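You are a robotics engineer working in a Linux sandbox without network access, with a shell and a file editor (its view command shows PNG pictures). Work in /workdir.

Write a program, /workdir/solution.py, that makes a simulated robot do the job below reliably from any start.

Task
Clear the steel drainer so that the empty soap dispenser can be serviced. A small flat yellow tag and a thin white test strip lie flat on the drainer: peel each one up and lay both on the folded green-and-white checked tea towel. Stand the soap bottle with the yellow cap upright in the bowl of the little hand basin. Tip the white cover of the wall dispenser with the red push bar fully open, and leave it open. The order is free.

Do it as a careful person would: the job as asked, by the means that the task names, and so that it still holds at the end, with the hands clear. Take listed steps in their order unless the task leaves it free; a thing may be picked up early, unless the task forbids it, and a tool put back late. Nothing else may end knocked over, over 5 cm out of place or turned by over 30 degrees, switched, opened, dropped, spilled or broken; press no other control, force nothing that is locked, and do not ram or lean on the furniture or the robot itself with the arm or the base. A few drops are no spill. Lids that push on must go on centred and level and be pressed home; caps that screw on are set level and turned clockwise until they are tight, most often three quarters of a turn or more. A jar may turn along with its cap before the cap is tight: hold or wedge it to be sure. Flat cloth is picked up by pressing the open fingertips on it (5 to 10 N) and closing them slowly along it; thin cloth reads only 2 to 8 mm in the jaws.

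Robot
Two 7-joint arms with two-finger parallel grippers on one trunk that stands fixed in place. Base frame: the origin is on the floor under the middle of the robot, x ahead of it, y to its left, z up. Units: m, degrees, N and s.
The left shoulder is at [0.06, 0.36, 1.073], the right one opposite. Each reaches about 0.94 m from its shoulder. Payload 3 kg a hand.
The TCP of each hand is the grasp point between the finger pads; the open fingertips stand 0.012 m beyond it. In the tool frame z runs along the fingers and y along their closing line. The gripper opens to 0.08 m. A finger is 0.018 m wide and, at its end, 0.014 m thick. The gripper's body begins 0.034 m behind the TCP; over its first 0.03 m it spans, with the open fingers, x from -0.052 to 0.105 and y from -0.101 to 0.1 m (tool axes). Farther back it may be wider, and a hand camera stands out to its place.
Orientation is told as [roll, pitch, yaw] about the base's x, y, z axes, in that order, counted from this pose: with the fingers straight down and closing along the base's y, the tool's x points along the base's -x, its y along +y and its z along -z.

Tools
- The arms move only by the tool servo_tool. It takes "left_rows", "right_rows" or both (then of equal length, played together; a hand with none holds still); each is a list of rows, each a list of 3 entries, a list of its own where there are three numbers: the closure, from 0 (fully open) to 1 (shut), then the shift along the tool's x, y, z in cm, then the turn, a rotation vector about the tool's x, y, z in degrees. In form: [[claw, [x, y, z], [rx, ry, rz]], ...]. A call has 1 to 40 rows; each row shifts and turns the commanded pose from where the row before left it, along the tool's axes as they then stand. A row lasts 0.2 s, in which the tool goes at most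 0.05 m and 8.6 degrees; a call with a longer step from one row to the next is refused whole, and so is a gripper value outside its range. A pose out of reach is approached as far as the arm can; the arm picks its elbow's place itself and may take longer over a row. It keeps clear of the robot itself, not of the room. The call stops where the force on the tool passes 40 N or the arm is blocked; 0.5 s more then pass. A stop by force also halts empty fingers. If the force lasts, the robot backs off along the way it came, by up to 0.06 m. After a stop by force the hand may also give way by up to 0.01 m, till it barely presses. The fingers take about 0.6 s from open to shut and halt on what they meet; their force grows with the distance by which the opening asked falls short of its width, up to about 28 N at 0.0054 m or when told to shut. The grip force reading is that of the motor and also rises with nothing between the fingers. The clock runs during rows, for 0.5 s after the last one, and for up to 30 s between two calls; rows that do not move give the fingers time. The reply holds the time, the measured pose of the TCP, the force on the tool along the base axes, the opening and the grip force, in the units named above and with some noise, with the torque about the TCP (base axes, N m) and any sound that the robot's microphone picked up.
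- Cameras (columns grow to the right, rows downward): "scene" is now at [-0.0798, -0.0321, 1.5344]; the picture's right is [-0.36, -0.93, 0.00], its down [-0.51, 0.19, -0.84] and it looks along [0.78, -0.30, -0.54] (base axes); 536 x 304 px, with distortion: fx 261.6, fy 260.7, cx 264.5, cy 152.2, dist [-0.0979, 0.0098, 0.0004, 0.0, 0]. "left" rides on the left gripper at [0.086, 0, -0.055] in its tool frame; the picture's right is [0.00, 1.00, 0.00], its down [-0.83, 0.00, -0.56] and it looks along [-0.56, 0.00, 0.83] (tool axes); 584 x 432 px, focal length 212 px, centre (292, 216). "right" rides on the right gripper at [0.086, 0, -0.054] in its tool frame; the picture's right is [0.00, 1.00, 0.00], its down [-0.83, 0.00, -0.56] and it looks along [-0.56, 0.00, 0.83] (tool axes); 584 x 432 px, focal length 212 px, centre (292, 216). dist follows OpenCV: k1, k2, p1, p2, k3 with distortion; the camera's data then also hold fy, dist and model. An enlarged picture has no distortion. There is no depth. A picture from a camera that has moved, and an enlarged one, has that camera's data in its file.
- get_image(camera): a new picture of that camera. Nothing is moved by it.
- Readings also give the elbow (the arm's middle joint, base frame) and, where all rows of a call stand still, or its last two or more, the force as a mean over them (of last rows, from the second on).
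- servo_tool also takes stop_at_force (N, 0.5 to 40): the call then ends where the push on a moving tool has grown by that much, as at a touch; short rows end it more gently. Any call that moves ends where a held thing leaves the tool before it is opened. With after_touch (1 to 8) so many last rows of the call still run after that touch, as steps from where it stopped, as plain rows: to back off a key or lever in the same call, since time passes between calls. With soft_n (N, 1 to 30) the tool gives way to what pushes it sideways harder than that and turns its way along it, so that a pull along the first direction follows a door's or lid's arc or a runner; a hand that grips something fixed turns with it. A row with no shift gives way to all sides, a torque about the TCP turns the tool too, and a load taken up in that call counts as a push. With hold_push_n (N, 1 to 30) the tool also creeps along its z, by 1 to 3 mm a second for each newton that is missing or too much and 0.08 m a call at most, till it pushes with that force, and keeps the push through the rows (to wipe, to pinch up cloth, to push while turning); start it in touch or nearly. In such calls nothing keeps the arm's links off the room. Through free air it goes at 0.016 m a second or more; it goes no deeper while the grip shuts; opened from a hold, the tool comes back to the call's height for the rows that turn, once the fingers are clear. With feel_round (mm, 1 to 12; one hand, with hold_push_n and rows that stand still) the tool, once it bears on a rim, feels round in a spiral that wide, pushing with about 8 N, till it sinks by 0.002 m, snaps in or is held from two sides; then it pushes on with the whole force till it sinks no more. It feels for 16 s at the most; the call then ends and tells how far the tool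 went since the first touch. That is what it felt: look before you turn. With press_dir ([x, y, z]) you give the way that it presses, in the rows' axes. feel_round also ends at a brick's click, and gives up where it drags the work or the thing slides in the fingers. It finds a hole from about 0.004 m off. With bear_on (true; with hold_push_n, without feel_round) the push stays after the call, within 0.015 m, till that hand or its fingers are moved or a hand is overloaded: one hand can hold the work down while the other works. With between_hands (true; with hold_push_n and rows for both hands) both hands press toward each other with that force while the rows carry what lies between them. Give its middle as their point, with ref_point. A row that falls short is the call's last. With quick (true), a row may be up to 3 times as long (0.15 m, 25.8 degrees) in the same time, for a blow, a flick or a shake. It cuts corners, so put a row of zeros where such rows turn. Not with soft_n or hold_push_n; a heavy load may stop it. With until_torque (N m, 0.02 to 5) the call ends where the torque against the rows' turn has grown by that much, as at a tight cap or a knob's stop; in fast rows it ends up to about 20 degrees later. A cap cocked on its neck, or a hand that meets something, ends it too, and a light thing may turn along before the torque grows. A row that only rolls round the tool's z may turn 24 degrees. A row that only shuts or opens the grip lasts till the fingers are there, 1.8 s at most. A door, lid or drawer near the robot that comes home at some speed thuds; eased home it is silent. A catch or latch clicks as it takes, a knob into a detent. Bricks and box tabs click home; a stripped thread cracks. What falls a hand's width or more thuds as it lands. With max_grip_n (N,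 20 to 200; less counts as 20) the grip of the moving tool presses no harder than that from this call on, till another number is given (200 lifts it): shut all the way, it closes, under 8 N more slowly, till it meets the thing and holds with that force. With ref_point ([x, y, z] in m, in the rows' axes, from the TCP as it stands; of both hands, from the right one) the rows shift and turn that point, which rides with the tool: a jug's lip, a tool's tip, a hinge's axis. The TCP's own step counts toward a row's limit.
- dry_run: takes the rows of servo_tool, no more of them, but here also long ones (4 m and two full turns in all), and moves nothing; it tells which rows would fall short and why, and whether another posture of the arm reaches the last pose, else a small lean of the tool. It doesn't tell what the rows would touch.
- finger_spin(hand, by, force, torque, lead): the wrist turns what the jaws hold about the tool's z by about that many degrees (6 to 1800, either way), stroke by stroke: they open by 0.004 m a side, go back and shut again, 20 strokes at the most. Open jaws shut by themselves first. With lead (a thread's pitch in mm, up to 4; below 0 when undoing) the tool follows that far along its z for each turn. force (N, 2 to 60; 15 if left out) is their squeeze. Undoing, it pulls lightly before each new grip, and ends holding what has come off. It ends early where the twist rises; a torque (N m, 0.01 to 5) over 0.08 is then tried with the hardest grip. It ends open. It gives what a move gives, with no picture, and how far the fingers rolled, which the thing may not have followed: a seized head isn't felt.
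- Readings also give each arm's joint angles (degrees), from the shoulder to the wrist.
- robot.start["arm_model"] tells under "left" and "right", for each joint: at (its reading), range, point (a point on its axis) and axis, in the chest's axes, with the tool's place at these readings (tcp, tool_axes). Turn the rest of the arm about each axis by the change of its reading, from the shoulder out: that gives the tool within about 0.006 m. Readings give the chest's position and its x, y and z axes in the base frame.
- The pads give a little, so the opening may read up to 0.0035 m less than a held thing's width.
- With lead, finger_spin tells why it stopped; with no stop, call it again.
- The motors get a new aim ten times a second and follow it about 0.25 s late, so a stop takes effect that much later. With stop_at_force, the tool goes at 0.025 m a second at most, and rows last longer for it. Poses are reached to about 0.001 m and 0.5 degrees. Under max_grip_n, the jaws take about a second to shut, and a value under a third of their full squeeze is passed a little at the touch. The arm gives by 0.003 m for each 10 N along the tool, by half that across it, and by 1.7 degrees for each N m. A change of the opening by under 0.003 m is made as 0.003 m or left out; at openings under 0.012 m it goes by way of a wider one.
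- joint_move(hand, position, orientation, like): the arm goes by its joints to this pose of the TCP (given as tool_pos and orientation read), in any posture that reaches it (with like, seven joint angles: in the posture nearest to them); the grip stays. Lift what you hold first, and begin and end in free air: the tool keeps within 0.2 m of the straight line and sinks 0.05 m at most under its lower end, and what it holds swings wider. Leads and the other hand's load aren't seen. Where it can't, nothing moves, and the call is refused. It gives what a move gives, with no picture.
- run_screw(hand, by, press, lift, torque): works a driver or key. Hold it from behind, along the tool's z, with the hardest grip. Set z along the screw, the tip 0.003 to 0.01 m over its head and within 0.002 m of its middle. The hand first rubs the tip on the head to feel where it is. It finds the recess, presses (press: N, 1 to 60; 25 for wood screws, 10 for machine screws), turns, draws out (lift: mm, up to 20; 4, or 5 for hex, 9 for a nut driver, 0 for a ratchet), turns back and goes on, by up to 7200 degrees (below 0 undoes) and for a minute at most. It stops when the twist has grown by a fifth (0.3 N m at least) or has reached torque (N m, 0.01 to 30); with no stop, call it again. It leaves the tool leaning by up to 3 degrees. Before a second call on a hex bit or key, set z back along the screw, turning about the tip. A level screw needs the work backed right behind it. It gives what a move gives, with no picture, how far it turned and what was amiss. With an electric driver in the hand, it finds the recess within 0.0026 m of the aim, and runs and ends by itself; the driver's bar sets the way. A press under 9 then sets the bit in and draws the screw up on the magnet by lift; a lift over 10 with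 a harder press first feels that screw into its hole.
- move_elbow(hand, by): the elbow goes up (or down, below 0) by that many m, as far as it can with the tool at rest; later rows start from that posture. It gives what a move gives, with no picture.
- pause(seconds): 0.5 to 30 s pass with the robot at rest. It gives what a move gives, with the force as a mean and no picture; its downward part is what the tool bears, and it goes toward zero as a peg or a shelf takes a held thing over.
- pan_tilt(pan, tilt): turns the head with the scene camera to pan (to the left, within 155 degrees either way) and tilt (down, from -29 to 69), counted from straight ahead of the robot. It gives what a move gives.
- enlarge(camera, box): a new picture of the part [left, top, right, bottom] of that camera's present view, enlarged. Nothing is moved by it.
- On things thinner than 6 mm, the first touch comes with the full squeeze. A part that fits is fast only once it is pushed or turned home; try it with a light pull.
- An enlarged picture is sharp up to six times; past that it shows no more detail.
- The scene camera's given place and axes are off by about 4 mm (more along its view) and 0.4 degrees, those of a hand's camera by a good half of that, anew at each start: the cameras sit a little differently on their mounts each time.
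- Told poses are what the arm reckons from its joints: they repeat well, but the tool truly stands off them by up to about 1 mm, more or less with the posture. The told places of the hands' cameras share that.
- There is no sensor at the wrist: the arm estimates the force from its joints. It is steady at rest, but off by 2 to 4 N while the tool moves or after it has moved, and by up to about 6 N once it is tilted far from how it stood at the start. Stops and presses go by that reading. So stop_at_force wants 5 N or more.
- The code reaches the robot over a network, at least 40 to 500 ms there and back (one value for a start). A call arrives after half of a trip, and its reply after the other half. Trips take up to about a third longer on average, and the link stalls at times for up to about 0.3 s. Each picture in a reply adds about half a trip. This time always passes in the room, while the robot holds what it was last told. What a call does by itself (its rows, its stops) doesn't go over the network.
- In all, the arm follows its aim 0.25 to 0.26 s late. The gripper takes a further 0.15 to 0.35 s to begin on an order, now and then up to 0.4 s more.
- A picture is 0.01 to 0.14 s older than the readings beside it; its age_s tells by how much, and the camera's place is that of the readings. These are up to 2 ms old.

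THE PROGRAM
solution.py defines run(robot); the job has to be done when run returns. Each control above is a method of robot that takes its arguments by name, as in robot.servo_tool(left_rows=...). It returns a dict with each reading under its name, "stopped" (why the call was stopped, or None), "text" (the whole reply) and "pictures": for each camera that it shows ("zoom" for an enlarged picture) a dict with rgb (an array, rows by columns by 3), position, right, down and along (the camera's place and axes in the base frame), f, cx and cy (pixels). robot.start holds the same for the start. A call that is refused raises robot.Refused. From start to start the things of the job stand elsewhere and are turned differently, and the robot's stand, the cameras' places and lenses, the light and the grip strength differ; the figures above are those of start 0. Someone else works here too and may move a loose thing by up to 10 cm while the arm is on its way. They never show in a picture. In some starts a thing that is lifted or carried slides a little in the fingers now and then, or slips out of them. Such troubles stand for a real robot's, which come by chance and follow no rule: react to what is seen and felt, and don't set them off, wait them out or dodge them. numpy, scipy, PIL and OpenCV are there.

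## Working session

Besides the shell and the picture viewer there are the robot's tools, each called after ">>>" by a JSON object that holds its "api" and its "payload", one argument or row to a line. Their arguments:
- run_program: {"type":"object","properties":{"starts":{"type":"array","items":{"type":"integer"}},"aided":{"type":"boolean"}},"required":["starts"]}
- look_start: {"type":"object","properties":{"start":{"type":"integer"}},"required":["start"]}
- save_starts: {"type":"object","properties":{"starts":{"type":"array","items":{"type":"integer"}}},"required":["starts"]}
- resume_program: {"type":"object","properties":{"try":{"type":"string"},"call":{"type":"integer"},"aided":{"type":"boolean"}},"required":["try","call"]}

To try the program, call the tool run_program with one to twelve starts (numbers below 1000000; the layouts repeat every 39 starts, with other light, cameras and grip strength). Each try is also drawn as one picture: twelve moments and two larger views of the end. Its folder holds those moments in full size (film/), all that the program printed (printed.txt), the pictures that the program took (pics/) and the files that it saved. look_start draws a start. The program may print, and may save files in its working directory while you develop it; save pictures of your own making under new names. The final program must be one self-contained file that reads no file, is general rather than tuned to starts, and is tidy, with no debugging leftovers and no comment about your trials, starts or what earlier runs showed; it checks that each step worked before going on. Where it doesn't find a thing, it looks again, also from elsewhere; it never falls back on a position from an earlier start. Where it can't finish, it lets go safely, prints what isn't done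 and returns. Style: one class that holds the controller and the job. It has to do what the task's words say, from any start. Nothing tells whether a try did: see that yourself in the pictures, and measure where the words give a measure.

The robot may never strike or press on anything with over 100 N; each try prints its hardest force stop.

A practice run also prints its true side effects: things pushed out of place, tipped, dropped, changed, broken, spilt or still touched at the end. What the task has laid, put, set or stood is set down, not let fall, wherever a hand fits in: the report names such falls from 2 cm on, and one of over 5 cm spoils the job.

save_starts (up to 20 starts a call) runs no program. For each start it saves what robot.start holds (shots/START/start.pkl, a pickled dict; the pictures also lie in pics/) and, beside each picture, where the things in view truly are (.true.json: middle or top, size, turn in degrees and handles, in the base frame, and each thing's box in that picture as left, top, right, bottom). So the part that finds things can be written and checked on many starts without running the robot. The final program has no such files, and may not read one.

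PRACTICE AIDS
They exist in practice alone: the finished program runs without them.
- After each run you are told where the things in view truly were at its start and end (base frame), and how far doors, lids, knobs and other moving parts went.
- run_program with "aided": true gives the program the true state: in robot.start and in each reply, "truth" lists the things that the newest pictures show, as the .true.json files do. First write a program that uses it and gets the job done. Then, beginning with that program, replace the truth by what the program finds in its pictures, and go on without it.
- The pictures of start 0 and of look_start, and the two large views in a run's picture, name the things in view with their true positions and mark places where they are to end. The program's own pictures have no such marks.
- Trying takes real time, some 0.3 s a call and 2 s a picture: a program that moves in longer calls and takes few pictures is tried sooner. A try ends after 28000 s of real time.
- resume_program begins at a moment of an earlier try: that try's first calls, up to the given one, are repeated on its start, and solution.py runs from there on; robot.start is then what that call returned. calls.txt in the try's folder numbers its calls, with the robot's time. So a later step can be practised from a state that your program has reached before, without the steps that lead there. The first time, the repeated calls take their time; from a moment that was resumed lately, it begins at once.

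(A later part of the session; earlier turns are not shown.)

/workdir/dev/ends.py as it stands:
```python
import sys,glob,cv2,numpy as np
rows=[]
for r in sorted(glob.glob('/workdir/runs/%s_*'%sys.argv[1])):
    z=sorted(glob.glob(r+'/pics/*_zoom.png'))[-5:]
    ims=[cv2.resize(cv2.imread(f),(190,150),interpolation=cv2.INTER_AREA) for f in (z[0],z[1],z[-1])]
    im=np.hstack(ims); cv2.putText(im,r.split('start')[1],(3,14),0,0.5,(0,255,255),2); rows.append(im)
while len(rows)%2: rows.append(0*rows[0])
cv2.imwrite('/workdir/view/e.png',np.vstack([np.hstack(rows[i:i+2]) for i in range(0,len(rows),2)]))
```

>>> {"api": "run_program", "payload": {
  "starts": [3978,3979,3980,3981,3982,3983,3984,3985,3986,3987,3988,3989]
}}

```text
start 3978: the program ran to its end; ended at 321 s after 170 calls; force stops 0; side effects: none; picture: runs/075_start3978/film.png
truly, at the start (base frame, m): plastic code tag middle [0.655, 0.122, 0.913], turned -78.0 degrees; folded tea towel middle [0.759, -0.03, 0.92], turned -62.0 degrees; sanitiser test stick middle [0.766, 0.256, 0.914], turned 136.0 degrees; hand soap refill middle [0.849, -0.208, 0.984], turned -58.0 degrees; hand basin top [0.552, -0.534, 0.78], turned -135.0 degrees; hand soap dispenser cover middle [0.686, -0.556, 1.306], turned to 0.0 degrees (shut 0.0, open 85.0)
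truly, at the end (base frame, m): plastic code tag middle [0.715, -0.03, 0.93], turned -77.0 degrees; folded tea towel middle [0.759, -0.03, 0.92], turned -62.0 degrees; sanitiser test stick middle [0.785, -0.021, 0.931], turned 132.0 degrees; hand soap refill middle [0.531, -0.549, 0.852], turned -94.0 degrees; hand soap dispenser cover middle [0.659, -0.529, 1.448], turned to 85.0 degrees (shut 0.0, open 85.0); hand soap push bar middle [0.568, -0.438, 1.474], slid to -0.0 (shut 0.0, open 0.012)
truly, parts that move: hand soap dispenser cover turns from 0 (shut) to 85 (open) degrees: 0 at the start, 0 to 85 on the way, 85 at the end; hand soap push bar slides from 0 (shut) to 12 (open) mm: -0 at the start, -0 to -0 on the way, -0 at the end; hand sanitiser dispenser cover turns from 0 (shut) to 85 (open) degrees: 0 at the start, 0 to 0 on the way, 0 at the end; hand sanitiser push bar slides from 0 (shut) to 12 (open) mm: -0 at the start, -0 to -0 on the way, -0 at the end
Trouble: the tag is not in the fingers.
The job is done.

start 3979: the program ran to its end; ended at 332 s after 183 calls; force stops 0; side effects: none; picture: runs/075_start3979/film.png
truly, at the start (base frame, m): plastic code tag middle [0.267, -0.176, 0.913], turned 114.0 degrees; folded tea towel middle [0.795, -0.239, 0.92], turned 158.0 degrees; sanitiser test stick middle [0.528, 0.049, 0.914], turned 100.0 degrees; hand soap refill middle [0.354, -0.344, 0.984], turned -49.0 degrees; hand basin top [0.34, -0.746, 0.78], turned -135.0 degrees; hand soap dispenser cover middle [0.474, -0.768, 1.306], turned to 0.0 degrees (shut 0.0, open 85.0)
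truly, at the end (base frame, m): plastic code tag middle [0.768, -0.25, 0.93], turned 141.0 degrees; folded tea towel middle [0.795, -0.239, 0.92], turned 158.0 degrees; sanitiser test stick middle [0.811, -0.212, 0.931], turned 128.0 degrees; hand soap refill middle [0.3, -0.781, 0.852], turned -15.0 degrees; hand soap dispenser cover middle [0.447, -0.741, 1.448], turned to 84.8 degrees (shut 0.0, open 85.0); hand soap push bar middle [0.356, -0.65, 1.474], slid to -0.0 (shut 0.0, open 0.012)
truly, parts that move: hand soap dispenser cover turns from 0 (shut) to 85 (open) degrees: 0 at the start, 0 to 85 on the way, 84.8 at the end; hand sanitiser dispenser cover turns from 0 (shut) to 85 (open) degrees: 0 at the start, 0 to 0 on the way, 0 at the end; hand soap push bar slides from 0 (shut) to 12 (open) mm: -0 at the start, -0 to -0 on the way, -0 at the end; hand sanitiser push bar slides from 0 (shut) to 12 (open) mm: -0 at the start, -0 to -0 on the way, -0 at the end
The job is done.

start 3980: the program ran to its end; ended at 270 s after 176 calls; force stops 0; side effects: none; picture: runs/075_start3980/film.png
truly, at the start (base frame, m): plastic code tag middle [0.146, 0.683, 0.913], turned -124.0 degrees; folded tea towel middle [0.265, 1.067, 0.92], turned -92.0 degrees; sanitiser test stick middle [0.124, 0.783, 0.914], turned -136.0 degrees; hand soap refill middle [0.276, 0.754, 0.984], turned 32.0 degrees; hand basin top [0.675, 0.623, 0.78], turned -45.0 degrees; hand soap dispenser cover middle [0.698, 0.757, 1.306], turned to 0.0 degrees (shut 0.0, open 85.0); right door of the right wall cupboard middle [0.121, 0.902, 1.834], slid to 0.0 (shut 0.0, open 0.38)
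truly, at the end (base frame, m): plastic code tag middle [0.273, 1.036, 0.93], turned -170.0 degrees; folded tea towel middle [0.265, 1.067, 0.92], turned -92.0 degrees; sanitiser test stick middle [0.259, 1.092, 0.931], turned -153.0 degrees; hand soap refill middle [0.691, 0.603, 0.852], turned 4.0 degrees; hand soap dispenser cover middle [0.67, 0.73, 1.448], turned to 85.0 degrees (shut 0.0, open 85.0)
truly, parts that move: hand soap dispenser cover turns from 0 (shut) to 85 (open) degrees: 0 at the start, 0 to 85 on the way, 85 at the end; right door of the right wall cupboard slides from 0 (shut) to 380 (open) mm: 0 at the start, 0 to 0 on the way, 0 at the end; hand soap push bar slides from 0 (shut) to 12 (open) mm: -0 at the start, -0 to -0 on the way, -0 at the end; hand sanitiser dispenser cover turns from 0 (shut) to 85 (open) degrees: 0 at the start, 0 to 0 on the way, 0 at the end; hand sanitiser push bar slides from 0 (shut) to 12 (open) mm: -0 at the start, -0 to -0 on the way, -0 at the end
The job is done.

start 3981: the program ran to its end; ended at 264 s after 168 calls; force stops 0; side effects: none; picture: runs/075_start3981/film.png
truly, at the start (base frame, m): plastic code tag middle [0.672, -0.284, 0.913], turned -133.0 degrees; folded tea towel middle [0.851, 0.052, 0.92], turned -86.0 degrees; sanitiser test stick middle [0.701, -0.007, 0.914], turned -51.0 degrees; hand soap refill middle [0.753, -0.218, 0.984], turned -106.0 degrees; hand basin top [0.482, -0.675, 0.78], turned -135.0 degrees; hand soap dispenser cover middle [0.616, -0.698, 1.306], turned to 0.0 degrees (shut 0.0, open 85.0)
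truly, at the end (base frame, m): plastic code tag middle [0.826, 0.016, 0.93], turned 5.0 degrees; folded tea towel middle [0.851, 0.052, 0.92], turned -86.0 degrees; sanitiser test stick middle [0.844, 0.074, 0.931], turned -30.0 degrees; hand soap refill middle [0.462, -0.691, 0.852], turned -142.0 degrees; hand basin top [0.482, -0.675, 0.78], turned -135.0 degrees; hand soap dispenser cover middle [0.588, -0.67, 1.448], turned to 85.0 degrees (shut 0.0, open 85.0); hand soap push bar middle [0.498, -0.58, 1.475], slid to -0.0 (shut 0.0, open 0.012)
truly, parts that move: hand soap dispenser cover turns from 0 (shut) to 85 (open) degrees: 0 at the start, 0 to 85 on the way, 85 at the end; hand soap push bar slides from 0 (shut) to 12 (open) mm: -0 at the start, -0 to -0 on the way, -0 at the end; hand sanitiser dispenser cover turns from 0 (shut) to 85 (open) degrees: 0 at the start, 0 to 0 on the way, 0 at the end; hand sanitiser push bar slides from 0 (shut) to 12 (open) mm: -0 at the start, -0 to -0 on the way, -0 at the end
The job is done.

start 3982: the program ran to its end; ended at 284 s after 172 calls; force stops 0; side effects: none; picture: runs/075_start3982/film.png
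truly, at the start (base frame, m): plastic code tag middle [0.554, 0.11, 0.913], turned 29.0 degrees; folded tea towel middle [0.851, -0.212, 0.92], turned -102.0 degrees; sanitiser test stick middle [0.509, -0.082, 0.914], turned 32.0 degrees; hand soap refill middle [0.655, -0.25, 0.984], turned -19.0 degrees; hand basin top [0.482, -0.605, 0.78], turned -135.0 degrees; hand soap dispenser cover middle [0.616, -0.627, 1.306], turned to 0.0 degrees (shut 0.0, open 85.0)
truly, at the end (base frame, m): plastic code tag middle [0.804, -0.221, 0.93], turned 76.0 degrees; folded tea towel middle [0.851, -0.212, 0.92], turned -102.0 degrees; sanitiser test stick middle [0.866, -0.224, 0.931], turned 47.0 degrees; hand soap refill middle [0.462, -0.622, 0.852], turned -62.0 degrees; hand soap dispenser cover middle [0.588, -0.6, 1.448], turned to 85.0 degrees (shut 0.0, open 85.0); hand soap push bar middle [0.498, -0.509, 1.474], slid to -0.0 (shut 0.0, open 0.012)
truly, parts that move: hand soap dispenser cover turns from 0 (shut) to 85 (open) degrees: 0 at the start, 0 to 85 on the way, 85 at the end; hand soap push bar slides from 0 (shut) to 12 (open) mm: -0 at the start, -0 to -0 on the way, -0 at the end; hand sanitiser dispenser cover turns from 0 (shut) to 85 (open) degrees: 0 at the start, 0 to 0 on the way, 0 at the end; hand sanitiser push bar slides from 0 (shut) to 12 (open) mm: -0 at the start, -0 to -0 on the way, -0 at the end
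The job is done.

start 3983: the program ran to its end; ended at 356 s after 227 calls; force stops 0; side effects: none; picture: runs/075_start3983/film.png
truly, at the start (base frame, m): plastic code tag middle [0.547, -0.231, 0.913], turned 87.0 degrees; folded tea towel middle [0.965, -0.247, 0.92], turned -9.0 degrees; sanitiser test stick middle [0.775, 0.004, 0.914], turned -134.0 degrees; hand soap refill middle [0.806, -0.489, 0.984], turned 44.0 degrees; hand soap dispenser cover middle [0.757, -0.768, 1.306], turned to 0.0 degrees (shut 0.0, open 85.0)
truly, at the end (base frame, m): plastic code tag middle [0.939, -0.281, 0.93], turned 169.0 degrees; folded tea towel middle [0.965, -0.246, 0.92], turned -9.0 degrees; sanitiser test stick middle [0.969, -0.22, 0.931], turned -175.0 degrees; hand soap refill middle [0.6, -0.762, 0.852], turned 9.0 degrees; hand soap dispenser cover middle [0.73, -0.741, 1.448], turned to 85.0 degrees (shut 0.0, open 85.0)
truly, parts that move: hand soap dispenser cover turns from 0 (shut) to 85 (open) degrees: 0 at the start, 0 to 85 on the way, 85 at the end; hand soap push bar slides from 0 (shut) to 12 (open) mm: -0 at the start, -0 to -0 on the way, -0 at the end; hand sanitiser dispenser cover turns from 0 (shut) to 85 (open) degrees: 0 at the start, 0 to 0 on the way, 0 at the end; hand sanitiser push bar slides from 0 (shut) to 12 (open) mm: -0 at the start, -0 to -0 on the way, -0 at the end; right door of the right wall cupboard slides from 0 (shut) to 380 (open) mm: 0 at the start, 0 to 0 on the way, 0 at the end
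Trouble: the hand does not see the strip where it was.
The job is done.

start 3984: the program ran to its end; ended at 288 s after 163 calls; force stops 0; side effects: none; picture: runs/075_start3984/film.png
truly, at the start (base frame, m): plastic code tag middle [0.788, -0.054, 0.913], turned 90.0 degrees; folded tea towel middle [0.881, 0.327, 0.92], turned 86.0 degrees; sanitiser test stick middle [0.626, 0.18, 0.914], turned 42.0 degrees; hand soap refill middle [0.683, 0.034, 0.984], turned 34.0 degrees; hand basin top [0.623, -0.463, 0.78], turned -135.0 degrees; hand soap dispenser cover middle [0.757, -0.485, 1.306], turned to 0.0 degrees (shut 0.0, open 85.0)
truly, at the end (base frame, m): plastic code tag middle [0.857, 0.31, 0.93], turned 98.0 degrees; folded tea towel middle [0.881, 0.327, 0.92], turned 86.0 degrees; sanitiser test stick middle [0.891, 0.374, 0.931], turned 12.0 degrees; hand soap refill middle [0.601, -0.48, 0.852], turned -2.0 degrees; hand soap dispenser cover middle [0.73, -0.458, 1.448], turned to 85.0 degrees (shut 0.0, open 85.0); hand soap push bar middle [0.639, -0.367, 1.475], slid to -0.0 (shut 0.0, open 0.012)
truly, parts that move: hand soap dispenser cover turns from 0 (shut) to 85 (open) degrees: 0 at the start, 0 to 85 on the way, 85 at the end; hand soap push bar slides from 0 (shut) to 12 (open) mm: -0 at the start, -0 to -0 on the way, -0 at the end; hand sanitiser dispenser cover turns from 0 (shut) to 85 (open) degrees: 0 at the start, 0 to 0 on the way, 0 at the end; hand sanitiser push bar slides from 0 (shut) to 12 (open) mm: -0 at the start, -0 to -0 on the way, -0 at the end
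The job is done.

start 3985: the program ran to its end; ended at 247 s after 172 calls; force stops 0; side effects: none; picture: runs/075_start3985/film.png
truly, at the start (base frame, m): plastic code tag middle [0.604, 0.078, 0.913], turned 51.0 degrees; folded tea towel middle [0.748, 0.235, 0.92], turned -62.0 degrees; sanitiser test stick middle [0.366, 0.135, 0.914], turned 179.0 degrees; hand soap refill middle [0.516, 0.27, 0.984], turned 149.0 degrees; hand basin top [0.768, -0.287, 0.78], turned -90.0 degrees; hand soap dispenser cover middle [0.879, -0.208, 1.306], turned to 0.0 degrees (shut 0.0, open 85.0); right door of the right wall cupboard middle [0.574, 0.302, 1.834], slid to 0.0 (shut 0.0, open 0.38)
truly, at the end (base frame, m): plastic code tag middle [0.709, 0.253, 0.93], turned 38.0 degrees; folded tea towel middle [0.748, 0.235, 0.92], turned -62.0 degrees; sanitiser test stick middle [0.755, 0.214, 0.931], turned -124.0 degrees; hand soap refill middle [0.766, -0.314, 0.852], turned 111.0 degrees; hand soap dispenser cover middle [0.84, -0.208, 1.448], turned to 85.0 degrees (shut 0.0, open 85.0); hand soap push bar middle [0.712, -0.208, 1.475], slid to -0.0 (shut 0.0, open 0.012)
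truly, parts that move: hand soap dispenser cover turns from 0 (shut) to 85 (open) degrees: 0 at the start, 0 to 85 on the way, 85 at the end; right door of the right wall cupboard slides from 0 (shut) to 380 (open) mm: 0 at the start, 0 to 0 on the way, 0 at the end; hand soap push bar slides from 0 (shut) to 12 (open) mm: -0 at the start, -0 to -0 on the way, -0 at the end; hand sanitiser dispenser cover turns from 0 (shut) to 85 (open) degrees: 0 at the start, 0 to 0 on the way, 0 at the end; hand sanitiser push bar slides from 0 (shut) to 12 (open) mm: -0 at the start, -0 to -0 on the way, -0 at the end
The job is done.

start 3986: the program ran to its end; ended at 283 s after 181 calls; force stops 0; side effects: none; picture: runs/075_start3986/film.png
truly, at the start (base frame, m): plastic code tag middle [0.489, -0.092, 0.913], turned -79.0 degrees; folded tea towel middle [0.703, -0.24, 0.92], turned -124.0 degrees; sanitiser test stick middle [0.467, 0.049, 0.914], turned -147.0 degrees; hand soap refill middle [0.529, -0.291, 0.984], turned -138.0 degrees; hand basin top [0.411, -0.605, 0.78], turned -135.0 degrees; hand soap dispenser cover middle [0.545, -0.627, 1.306], turned to 0.0 degrees (shut 0.0, open 85.0)
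truly, at the end (base frame, m): plastic code tag middle [0.66, -0.23, 0.93], turned -110.0 degrees; folded tea towel middle [0.703, -0.24, 0.92], turned -124.0 degrees; sanitiser test stick middle [0.717, -0.249, 0.931], turned -94.0 degrees; hand soap refill middle [0.389, -0.621, 0.852], turned -174.0 degrees; hand basin top [0.411, -0.605, 0.78], turned -135.0 degrees; hand soap dispenser cover middle [0.518, -0.6, 1.448], turned to 85.0 degrees (shut 0.0, open 85.0); hand soap push bar middle [0.427, -0.509, 1.475], slid to -0.0 (shut 0.0, open 0.012)
truly, parts that move: hand soap dispenser cover turns from 0 (shut) to 85 (open) degrees: 0 at the start, 0 to 85 on the way, 85 at the end; hand soap push bar slides from 0 (shut) to 12 (open) mm: -0 at the start, -0 to -0 on the way, -0 at the end; hand sanitiser dispenser cover turns from 0 (shut) to 85 (open) degrees: 0 at the start, 0 to 0 on the way, 0 at the end; hand sanitiser push bar slides from 0 (shut) to 12 (open) mm: -0 at the start, -0 to -0 on the way, -0 at the end
The job is done.

start 3987: the program ran to its end; ended at 315 s after 204 calls; force stops 0; side effects: none; picture: runs/075_start3987/film.png
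truly, at the start (base frame, m): plastic code tag middle [0.533, 0.31, 0.913], turned 153.0 degrees; folded tea towel middle [0.629, 0.779, 0.92], turned -139.0 degrees; sanitiser test stick middle [0.397, 0.373, 0.914], turned 116.0 degrees; hand soap refill middle [0.534, 0.578, 0.984], turned 22.0 degrees; hand soap dispenser cover middle [0.879, 0.092, 1.306], turned to 0.0 degrees (shut 0.0, open 85.0); upper linen drawer middle [0.623, -0.59, 1.074], slid to 0.0 (shut 0.0, open 0.336); hand sanitiser push bar middle [0.841, -0.086, 1.18], slid to -0.0 (shut 0.0, open 0.012); hand sanitiser dispenser cover middle [0.879, -0.086, 1.306], turned to 0.0 degrees (shut 0.0, open 85.0)
truly, at the end (base frame, m): plastic code tag middle [0.638, 0.814, 0.93], turned 143.0 degrees; folded tea towel middle [0.629, 0.779, 0.92], turned -139.0 degrees; sanitiser test stick middle [0.595, 0.761, 0.931], turned 114.0 degrees; hand soap refill middle [0.766, 0.016, 0.852], turned 17.0 degrees; hand soap dispenser cover middle [0.84, 0.092, 1.448], turned to 85.0 degrees (shut 0.0, open 85.0); upper linen drawer middle [0.623, -0.59, 1.074], slid to 0.0 (shut 0.0, open 0.336)
truly, parts that move: hand soap dispenser cover turns from 0 (shut) to 85 (open) degrees: 0 at the start, 0 to 85 on the way, 85 at the end; upper linen drawer slides from 0 (shut) to 336 (open) mm: 0 at the start, 0 to 0 on the way, 0 at the end; hand sanitiser push bar slides from 0 (shut) to 12 (open) mm: -0 at the start, -0 to -0 on the way, -0 at the end; hand sanitiser dispenser cover turns from 0 (shut) to 85 (open) degrees: 0 at the start, 0 to 0 on the way, 0 at the end; hand soap push bar slides from 0 (shut) to 12 (open) mm: -0 at the start, -0 to -0 on the way, -0 at the end; towel dispenser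 cover turns from 0 (shut) to 54 (open) degrees: 0 at the start, 0 to 0 on the way, 0 at the end; right door of the right wall cupboard slides from 0 (shut) to 380 (open) mm: 0 at the start, 0 to 0 on the way, 0 at the end; valve plunger slides from 0 (shut) to 5 (open) mm: -0 at the start, -0 to -0 on the way, -0 at the end
Trouble: the bottle is not in the fingers.
The job is done.

start 3988: the program ran to its end; ended at 238 s after 157 calls; force stops 0; side effects: none; picture: runs/075_start3988/film.png
truly, at the start (base frame, m): plastic code tag middle [0.321, -0.002, 0.913], turned -65.0 degrees; folded tea towel middle [0.514, 0.377, 0.92], turned 124.0 degrees; sanitiser test stick middle [0.402, 0.056, 0.914], turned -108.0 degrees; hand soap refill middle [0.649, 0.022, 0.984], turned -7.0 degrees; hand soap dispenser cover middle [0.879, -0.308, 1.306], turned to 0.0 degrees (shut 0.0, open 85.0)
truly, at the end (base frame, m): plastic code tag middle [0.557, 0.381, 0.93], turned -73.0 degrees; folded tea towel middle [0.514, 0.377, 0.92], turned 124.0 degrees; sanitiser test stick middle [0.499, 0.368, 0.931], turned -86.0 degrees; hand soap refill middle [0.766, -0.414, 0.852], turned -41.0 degrees; hand soap dispenser cover middle [0.84, -0.308, 1.448], turned to 85.0 degrees (shut 0.0, open 85.0); hand soap push bar middle [0.712, -0.308, 1.475], slid to -0.0 (shut 0.0, open 0.012)
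truly, parts that move: hand soap dispenser cover turns from 0 (shut) to 85 (open) degrees: 0 at the start, 0 to 85 on the way, 85 at the end; hand sanitiser dispenser cover turns from 0 (shut) to 85 (open) degrees: 0 at the start, 0 to 0 on the way, 0 at the end; hand soap push bar slides from 0 (shut) to 12 (open) mm: -0 at the start, -0 to -0 on the way, -0 at the end; hand sanitiser push bar slides from 0 (shut) to 12 (open) mm: -0 at the start, -0 to -0 on the way, -0 at the end
The job is done.

start 3989: the program ran to its end; ended at 309 s after 208 calls; force stops 0; side effects: none; picture: runs/075_start3989/film.png
truly, at the start (base frame, m): plastic code tag middle [0.38, 0.277, 0.913], turned 140.0 degrees; folded tea towel middle [0.324, 0.531, 0.92], turned 122.0 degrees; sanitiser test stick middle [0.269, 0.34, 0.914], turned -57.0 degrees; hand soap refill middle [0.614, 0.287, 0.984], turned 8.0 degrees; hand basin top [0.718, -0.137, 0.78], turned -90.0 degrees; hand soap dispenser cover middle [0.829, -0.058, 1.306], turned to 0.0 degrees (shut 0.0, open 85.0); hand sanitiser push bar middle [0.791, -0.236, 1.18], slid to -0.0 (shut 0.0, open 0.012); hand sanitiser dispenser cover middle [0.829, -0.236, 1.306], turned to 0.0 degrees (shut 0.0, open 85.0); hand soap push bar middle [0.791, -0.058, 1.18], slid to -0.0 (shut 0.0, open 0.012); upper linen drawer middle [0.573, -0.74, 1.074], slid to 0.0 (shut 0.0, open 0.336)
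truly, at the end (base frame, m): plastic code tag middle [0.348, 0.566, 0.93], turned 136.0 degrees; folded tea towel middle [0.324, 0.531, 0.92], turned 122.0 degrees; sanitiser test stick middle [0.299, 0.515, 0.931], turned -45.0 degrees; hand soap refill middle [0.719, -0.162, 0.852], turned -65.0 degrees; hand soap dispenser cover middle [0.79, -0.058, 1.448], turned to 85.0 degrees (shut 0.0, open 85.0); upper linen drawer middle [0.573, -0.74, 1.074], slid to 0.0 (shut 0.0, open 0.336)
truly, parts that move: hand soap dispenser cover turns from 0 (shut) to 85 (open) degrees: 0 at the start, 0 to 85 on the way, 85 at the end; hand sanitiser push bar slides from 0 (shut) to 12 (open) mm: -0 at the start, -0 to -0 on the way, -0 at the end; hand sanitiser dispenser cover turns from 0 (shut) to 85 (open) degrees: 0 at the start, 0 to 0 on the way, 0 at the end; hand soap push bar slides from 0 (shut) to 12 (open) mm: -0 at the start, -0 to -0 on the way, -0 at the end; upper linen drawer slides from 0 (shut) to 336 (open) mm: 0 at the start, 0 to 0 on the way, 0 at the end; sink tap spout turns from 0 (shut) to 88 (open) degrees: 0 at the start, 0 to 0 on the way, 0 at the end
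The job is done.
```

```bash
cd /workdir; python dev/ends.py 075; cat runs/075_start3983/printed.txt; ls runs/075_start3983; cat dev/seq.py
```

```text
Trouble: the hand does not see the strip where it was.
The job is done.
calls.txt
film
film.png
pics
printed.txt
solution.py
import sys,glob,re
for r in sorted(sum((glob.glob('/workdir/runs/'+a+'*') for a in sys.argv[1:]),[])):
    pr=open(r+'/printed.txt').read()
    if 'is not in the fingers' not in pr: continue
    C=[l.split() for l in open(r+'/calls.txt')]; out=[]
    for i,c in enumerate(C):
        if c[3]=='pause':
            k=i-1
            while C[k][3] in('servo_tool','get_image'): k-=1
            out.append('%s:'%c[0]+' '.join('I' if C[m][3]=='get_image' else '%.1f'%(float(C[m][1])-float(C[m-1][1])) for m in range(k+1,i)))
    print(r.split('/')[-1],re.findall(r'the (\w+) is not in',pr)); [print('    ',o) for o in out]
```

View /workdir/view/e.png

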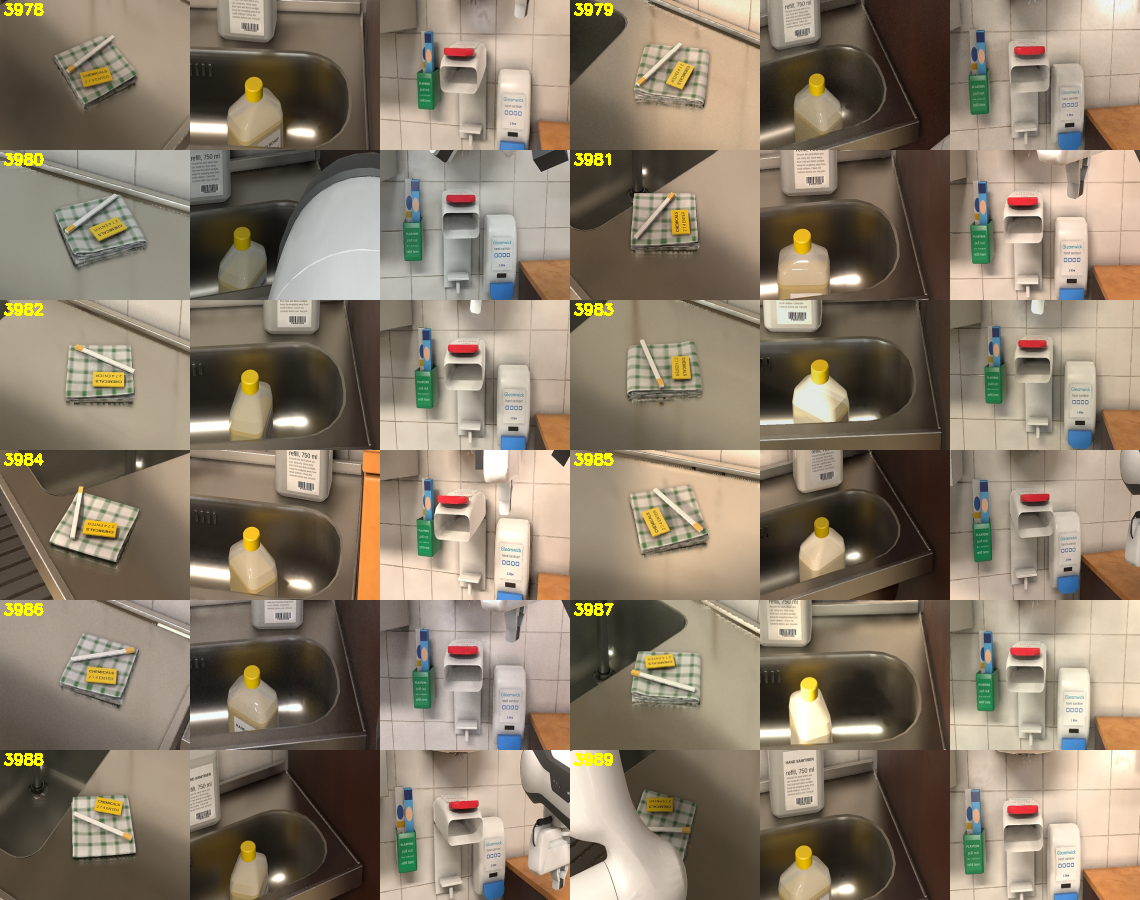

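```bash
cd /workdir; awk '{print $1,$2,$4}' runs/075_start3983/calls.txt | sed -n 95,175p | tr '\n' ';'; echo; ls runs/075_start3983/pics | grep png | tr '\n' ' '; cat dev/show.py
```

```text
95 153.9 joint_move;96 155.3 joint_move;97 156.7 joint_move;98 158.2 joint_move;99 159.7 joint_move;100 161.1 pan_tilt;101 161.3 enlarge;102 163.1 pan_tilt;103 163.4 enlarge;104 165.1 pan_tilt;105 165.3 enlarge;106 166.9 pan_tilt;107 167.1 enlarge;108 170.1 joint_move;109 171.5 joint_move;110 172.9 joint_move;111 175.1 joint_move;112 177.3 joint_move;113 179.0 joint_move;114 180.3 joint_move;115 181.8 servo_tool;116 182.0 get_image;117 183.8 servo_tool;118 184.1 get_image;119 186.1 pause;120 188.0 servo_tool;121 189.5 joint_move;122 191.1 joint_move;123 192.5 joint_move;124 193.9 joint_move;125 195.3 joint_move;126 197.5 joint_move;127 198.9 joint_move;128 200.3 pan_tilt;129 200.5 enlarge;130 202.3 pan_tilt;131 202.5 enlarge;132 204.3 pan_tilt;133 204.5 enlarge;134 205.9 pan_tilt;135 206.1 enlarge;136 212.4 pan_tilt;137 212.7 enlarge;138 214.3 pan_tilt;139 214.5 enlarge;140 216.2 pan_tilt;141 216.4 enlarge;142 218.1 pan_tilt;143 218.3 enlarge;144 221.6 joint_move;145 223.2 joint_move;146 224.8 joint_move;147 227.0 servo_tool;148 227.2 get_image;149 229.4 servo_tool;150 232.0 servo_tool;151 234.4 servo_tool;152 240.1 servo_tool;153 241.7 servo_tool;154 241.9 get_image;155 244.3 joint_move;156 245.8 joint_move;157 247.3 joint_move;158 248.8 joint_move;159 250.3 joint_move;160 251.8 joint_move;161 253.4 joint_move;162 255.0 servo_tool;163 255.2 get_image;164 257.1 servo_tool;165 257.4 get_image;166 258.9 servo_tool;167 260.8 servo_tool;168 263.1 servo_tool;169 264.6 servo_tool;170 265.7 servo_tool;171 269.4 servo_tool;172 269.7 get_image;173 271.1 servo_tool;174 272.8 servo_tool;175 276.0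 servo_tool;
000_left.png 000_right.png 000_scene.png 002_zoom.png 004_zoom.png 013_right.png 020_zoom.png 023_zoom.png 025_zoom.png 027_zoom.png 030_zoom.png 032_zoom.png 034_zoom.png 037_zoom.png 040_zoom.png 042_zoom.png 044_zoom.png 047_zoom.png 056_right.png 058_right.png 074_right.png 083_zoom.png 085_zoom.png 087_zoom.png 090_zoom.png 096_right.png 098_right.png 107_right.png 115_right.png 124_zoom.png 126_zoom.png 128_zoom.png 130_zoom.png 141_right.png 143_right.png 155_zoom.png 158_zoom.png 160_zoom.png 162_zoom.png 164_zoom.png 167_zoom.png 169_zoom.png 171_zoom.png 177_right.png 184_right.png 194_right.png 196_right.png 204_right.png 210_right.png 220_zoom.png 222_zoom.png 224_zoom.png 227_zoom.png 238_right.png 248_right.png 255_zoom.png 257_zoom.png 259_zoom.png 262_zoom.png 264_zoom.png import sys
from data import *
ims=[];labs=[]
for a in sys.argv[1:]:
    run,ids=a.split('#'); D=list(records('../runs/'+run))
    for i in ids.split(','):
        d=D[int(i)]; ims.append(cv2.resize(d['pic']['rgb'],(584,432))); labs.append(d['id'])
sheet(ims,labs,'/workdir/view/d.png',3 if len(ims)>4 else 2,0.8 if len(ims)>4 else 1)
```

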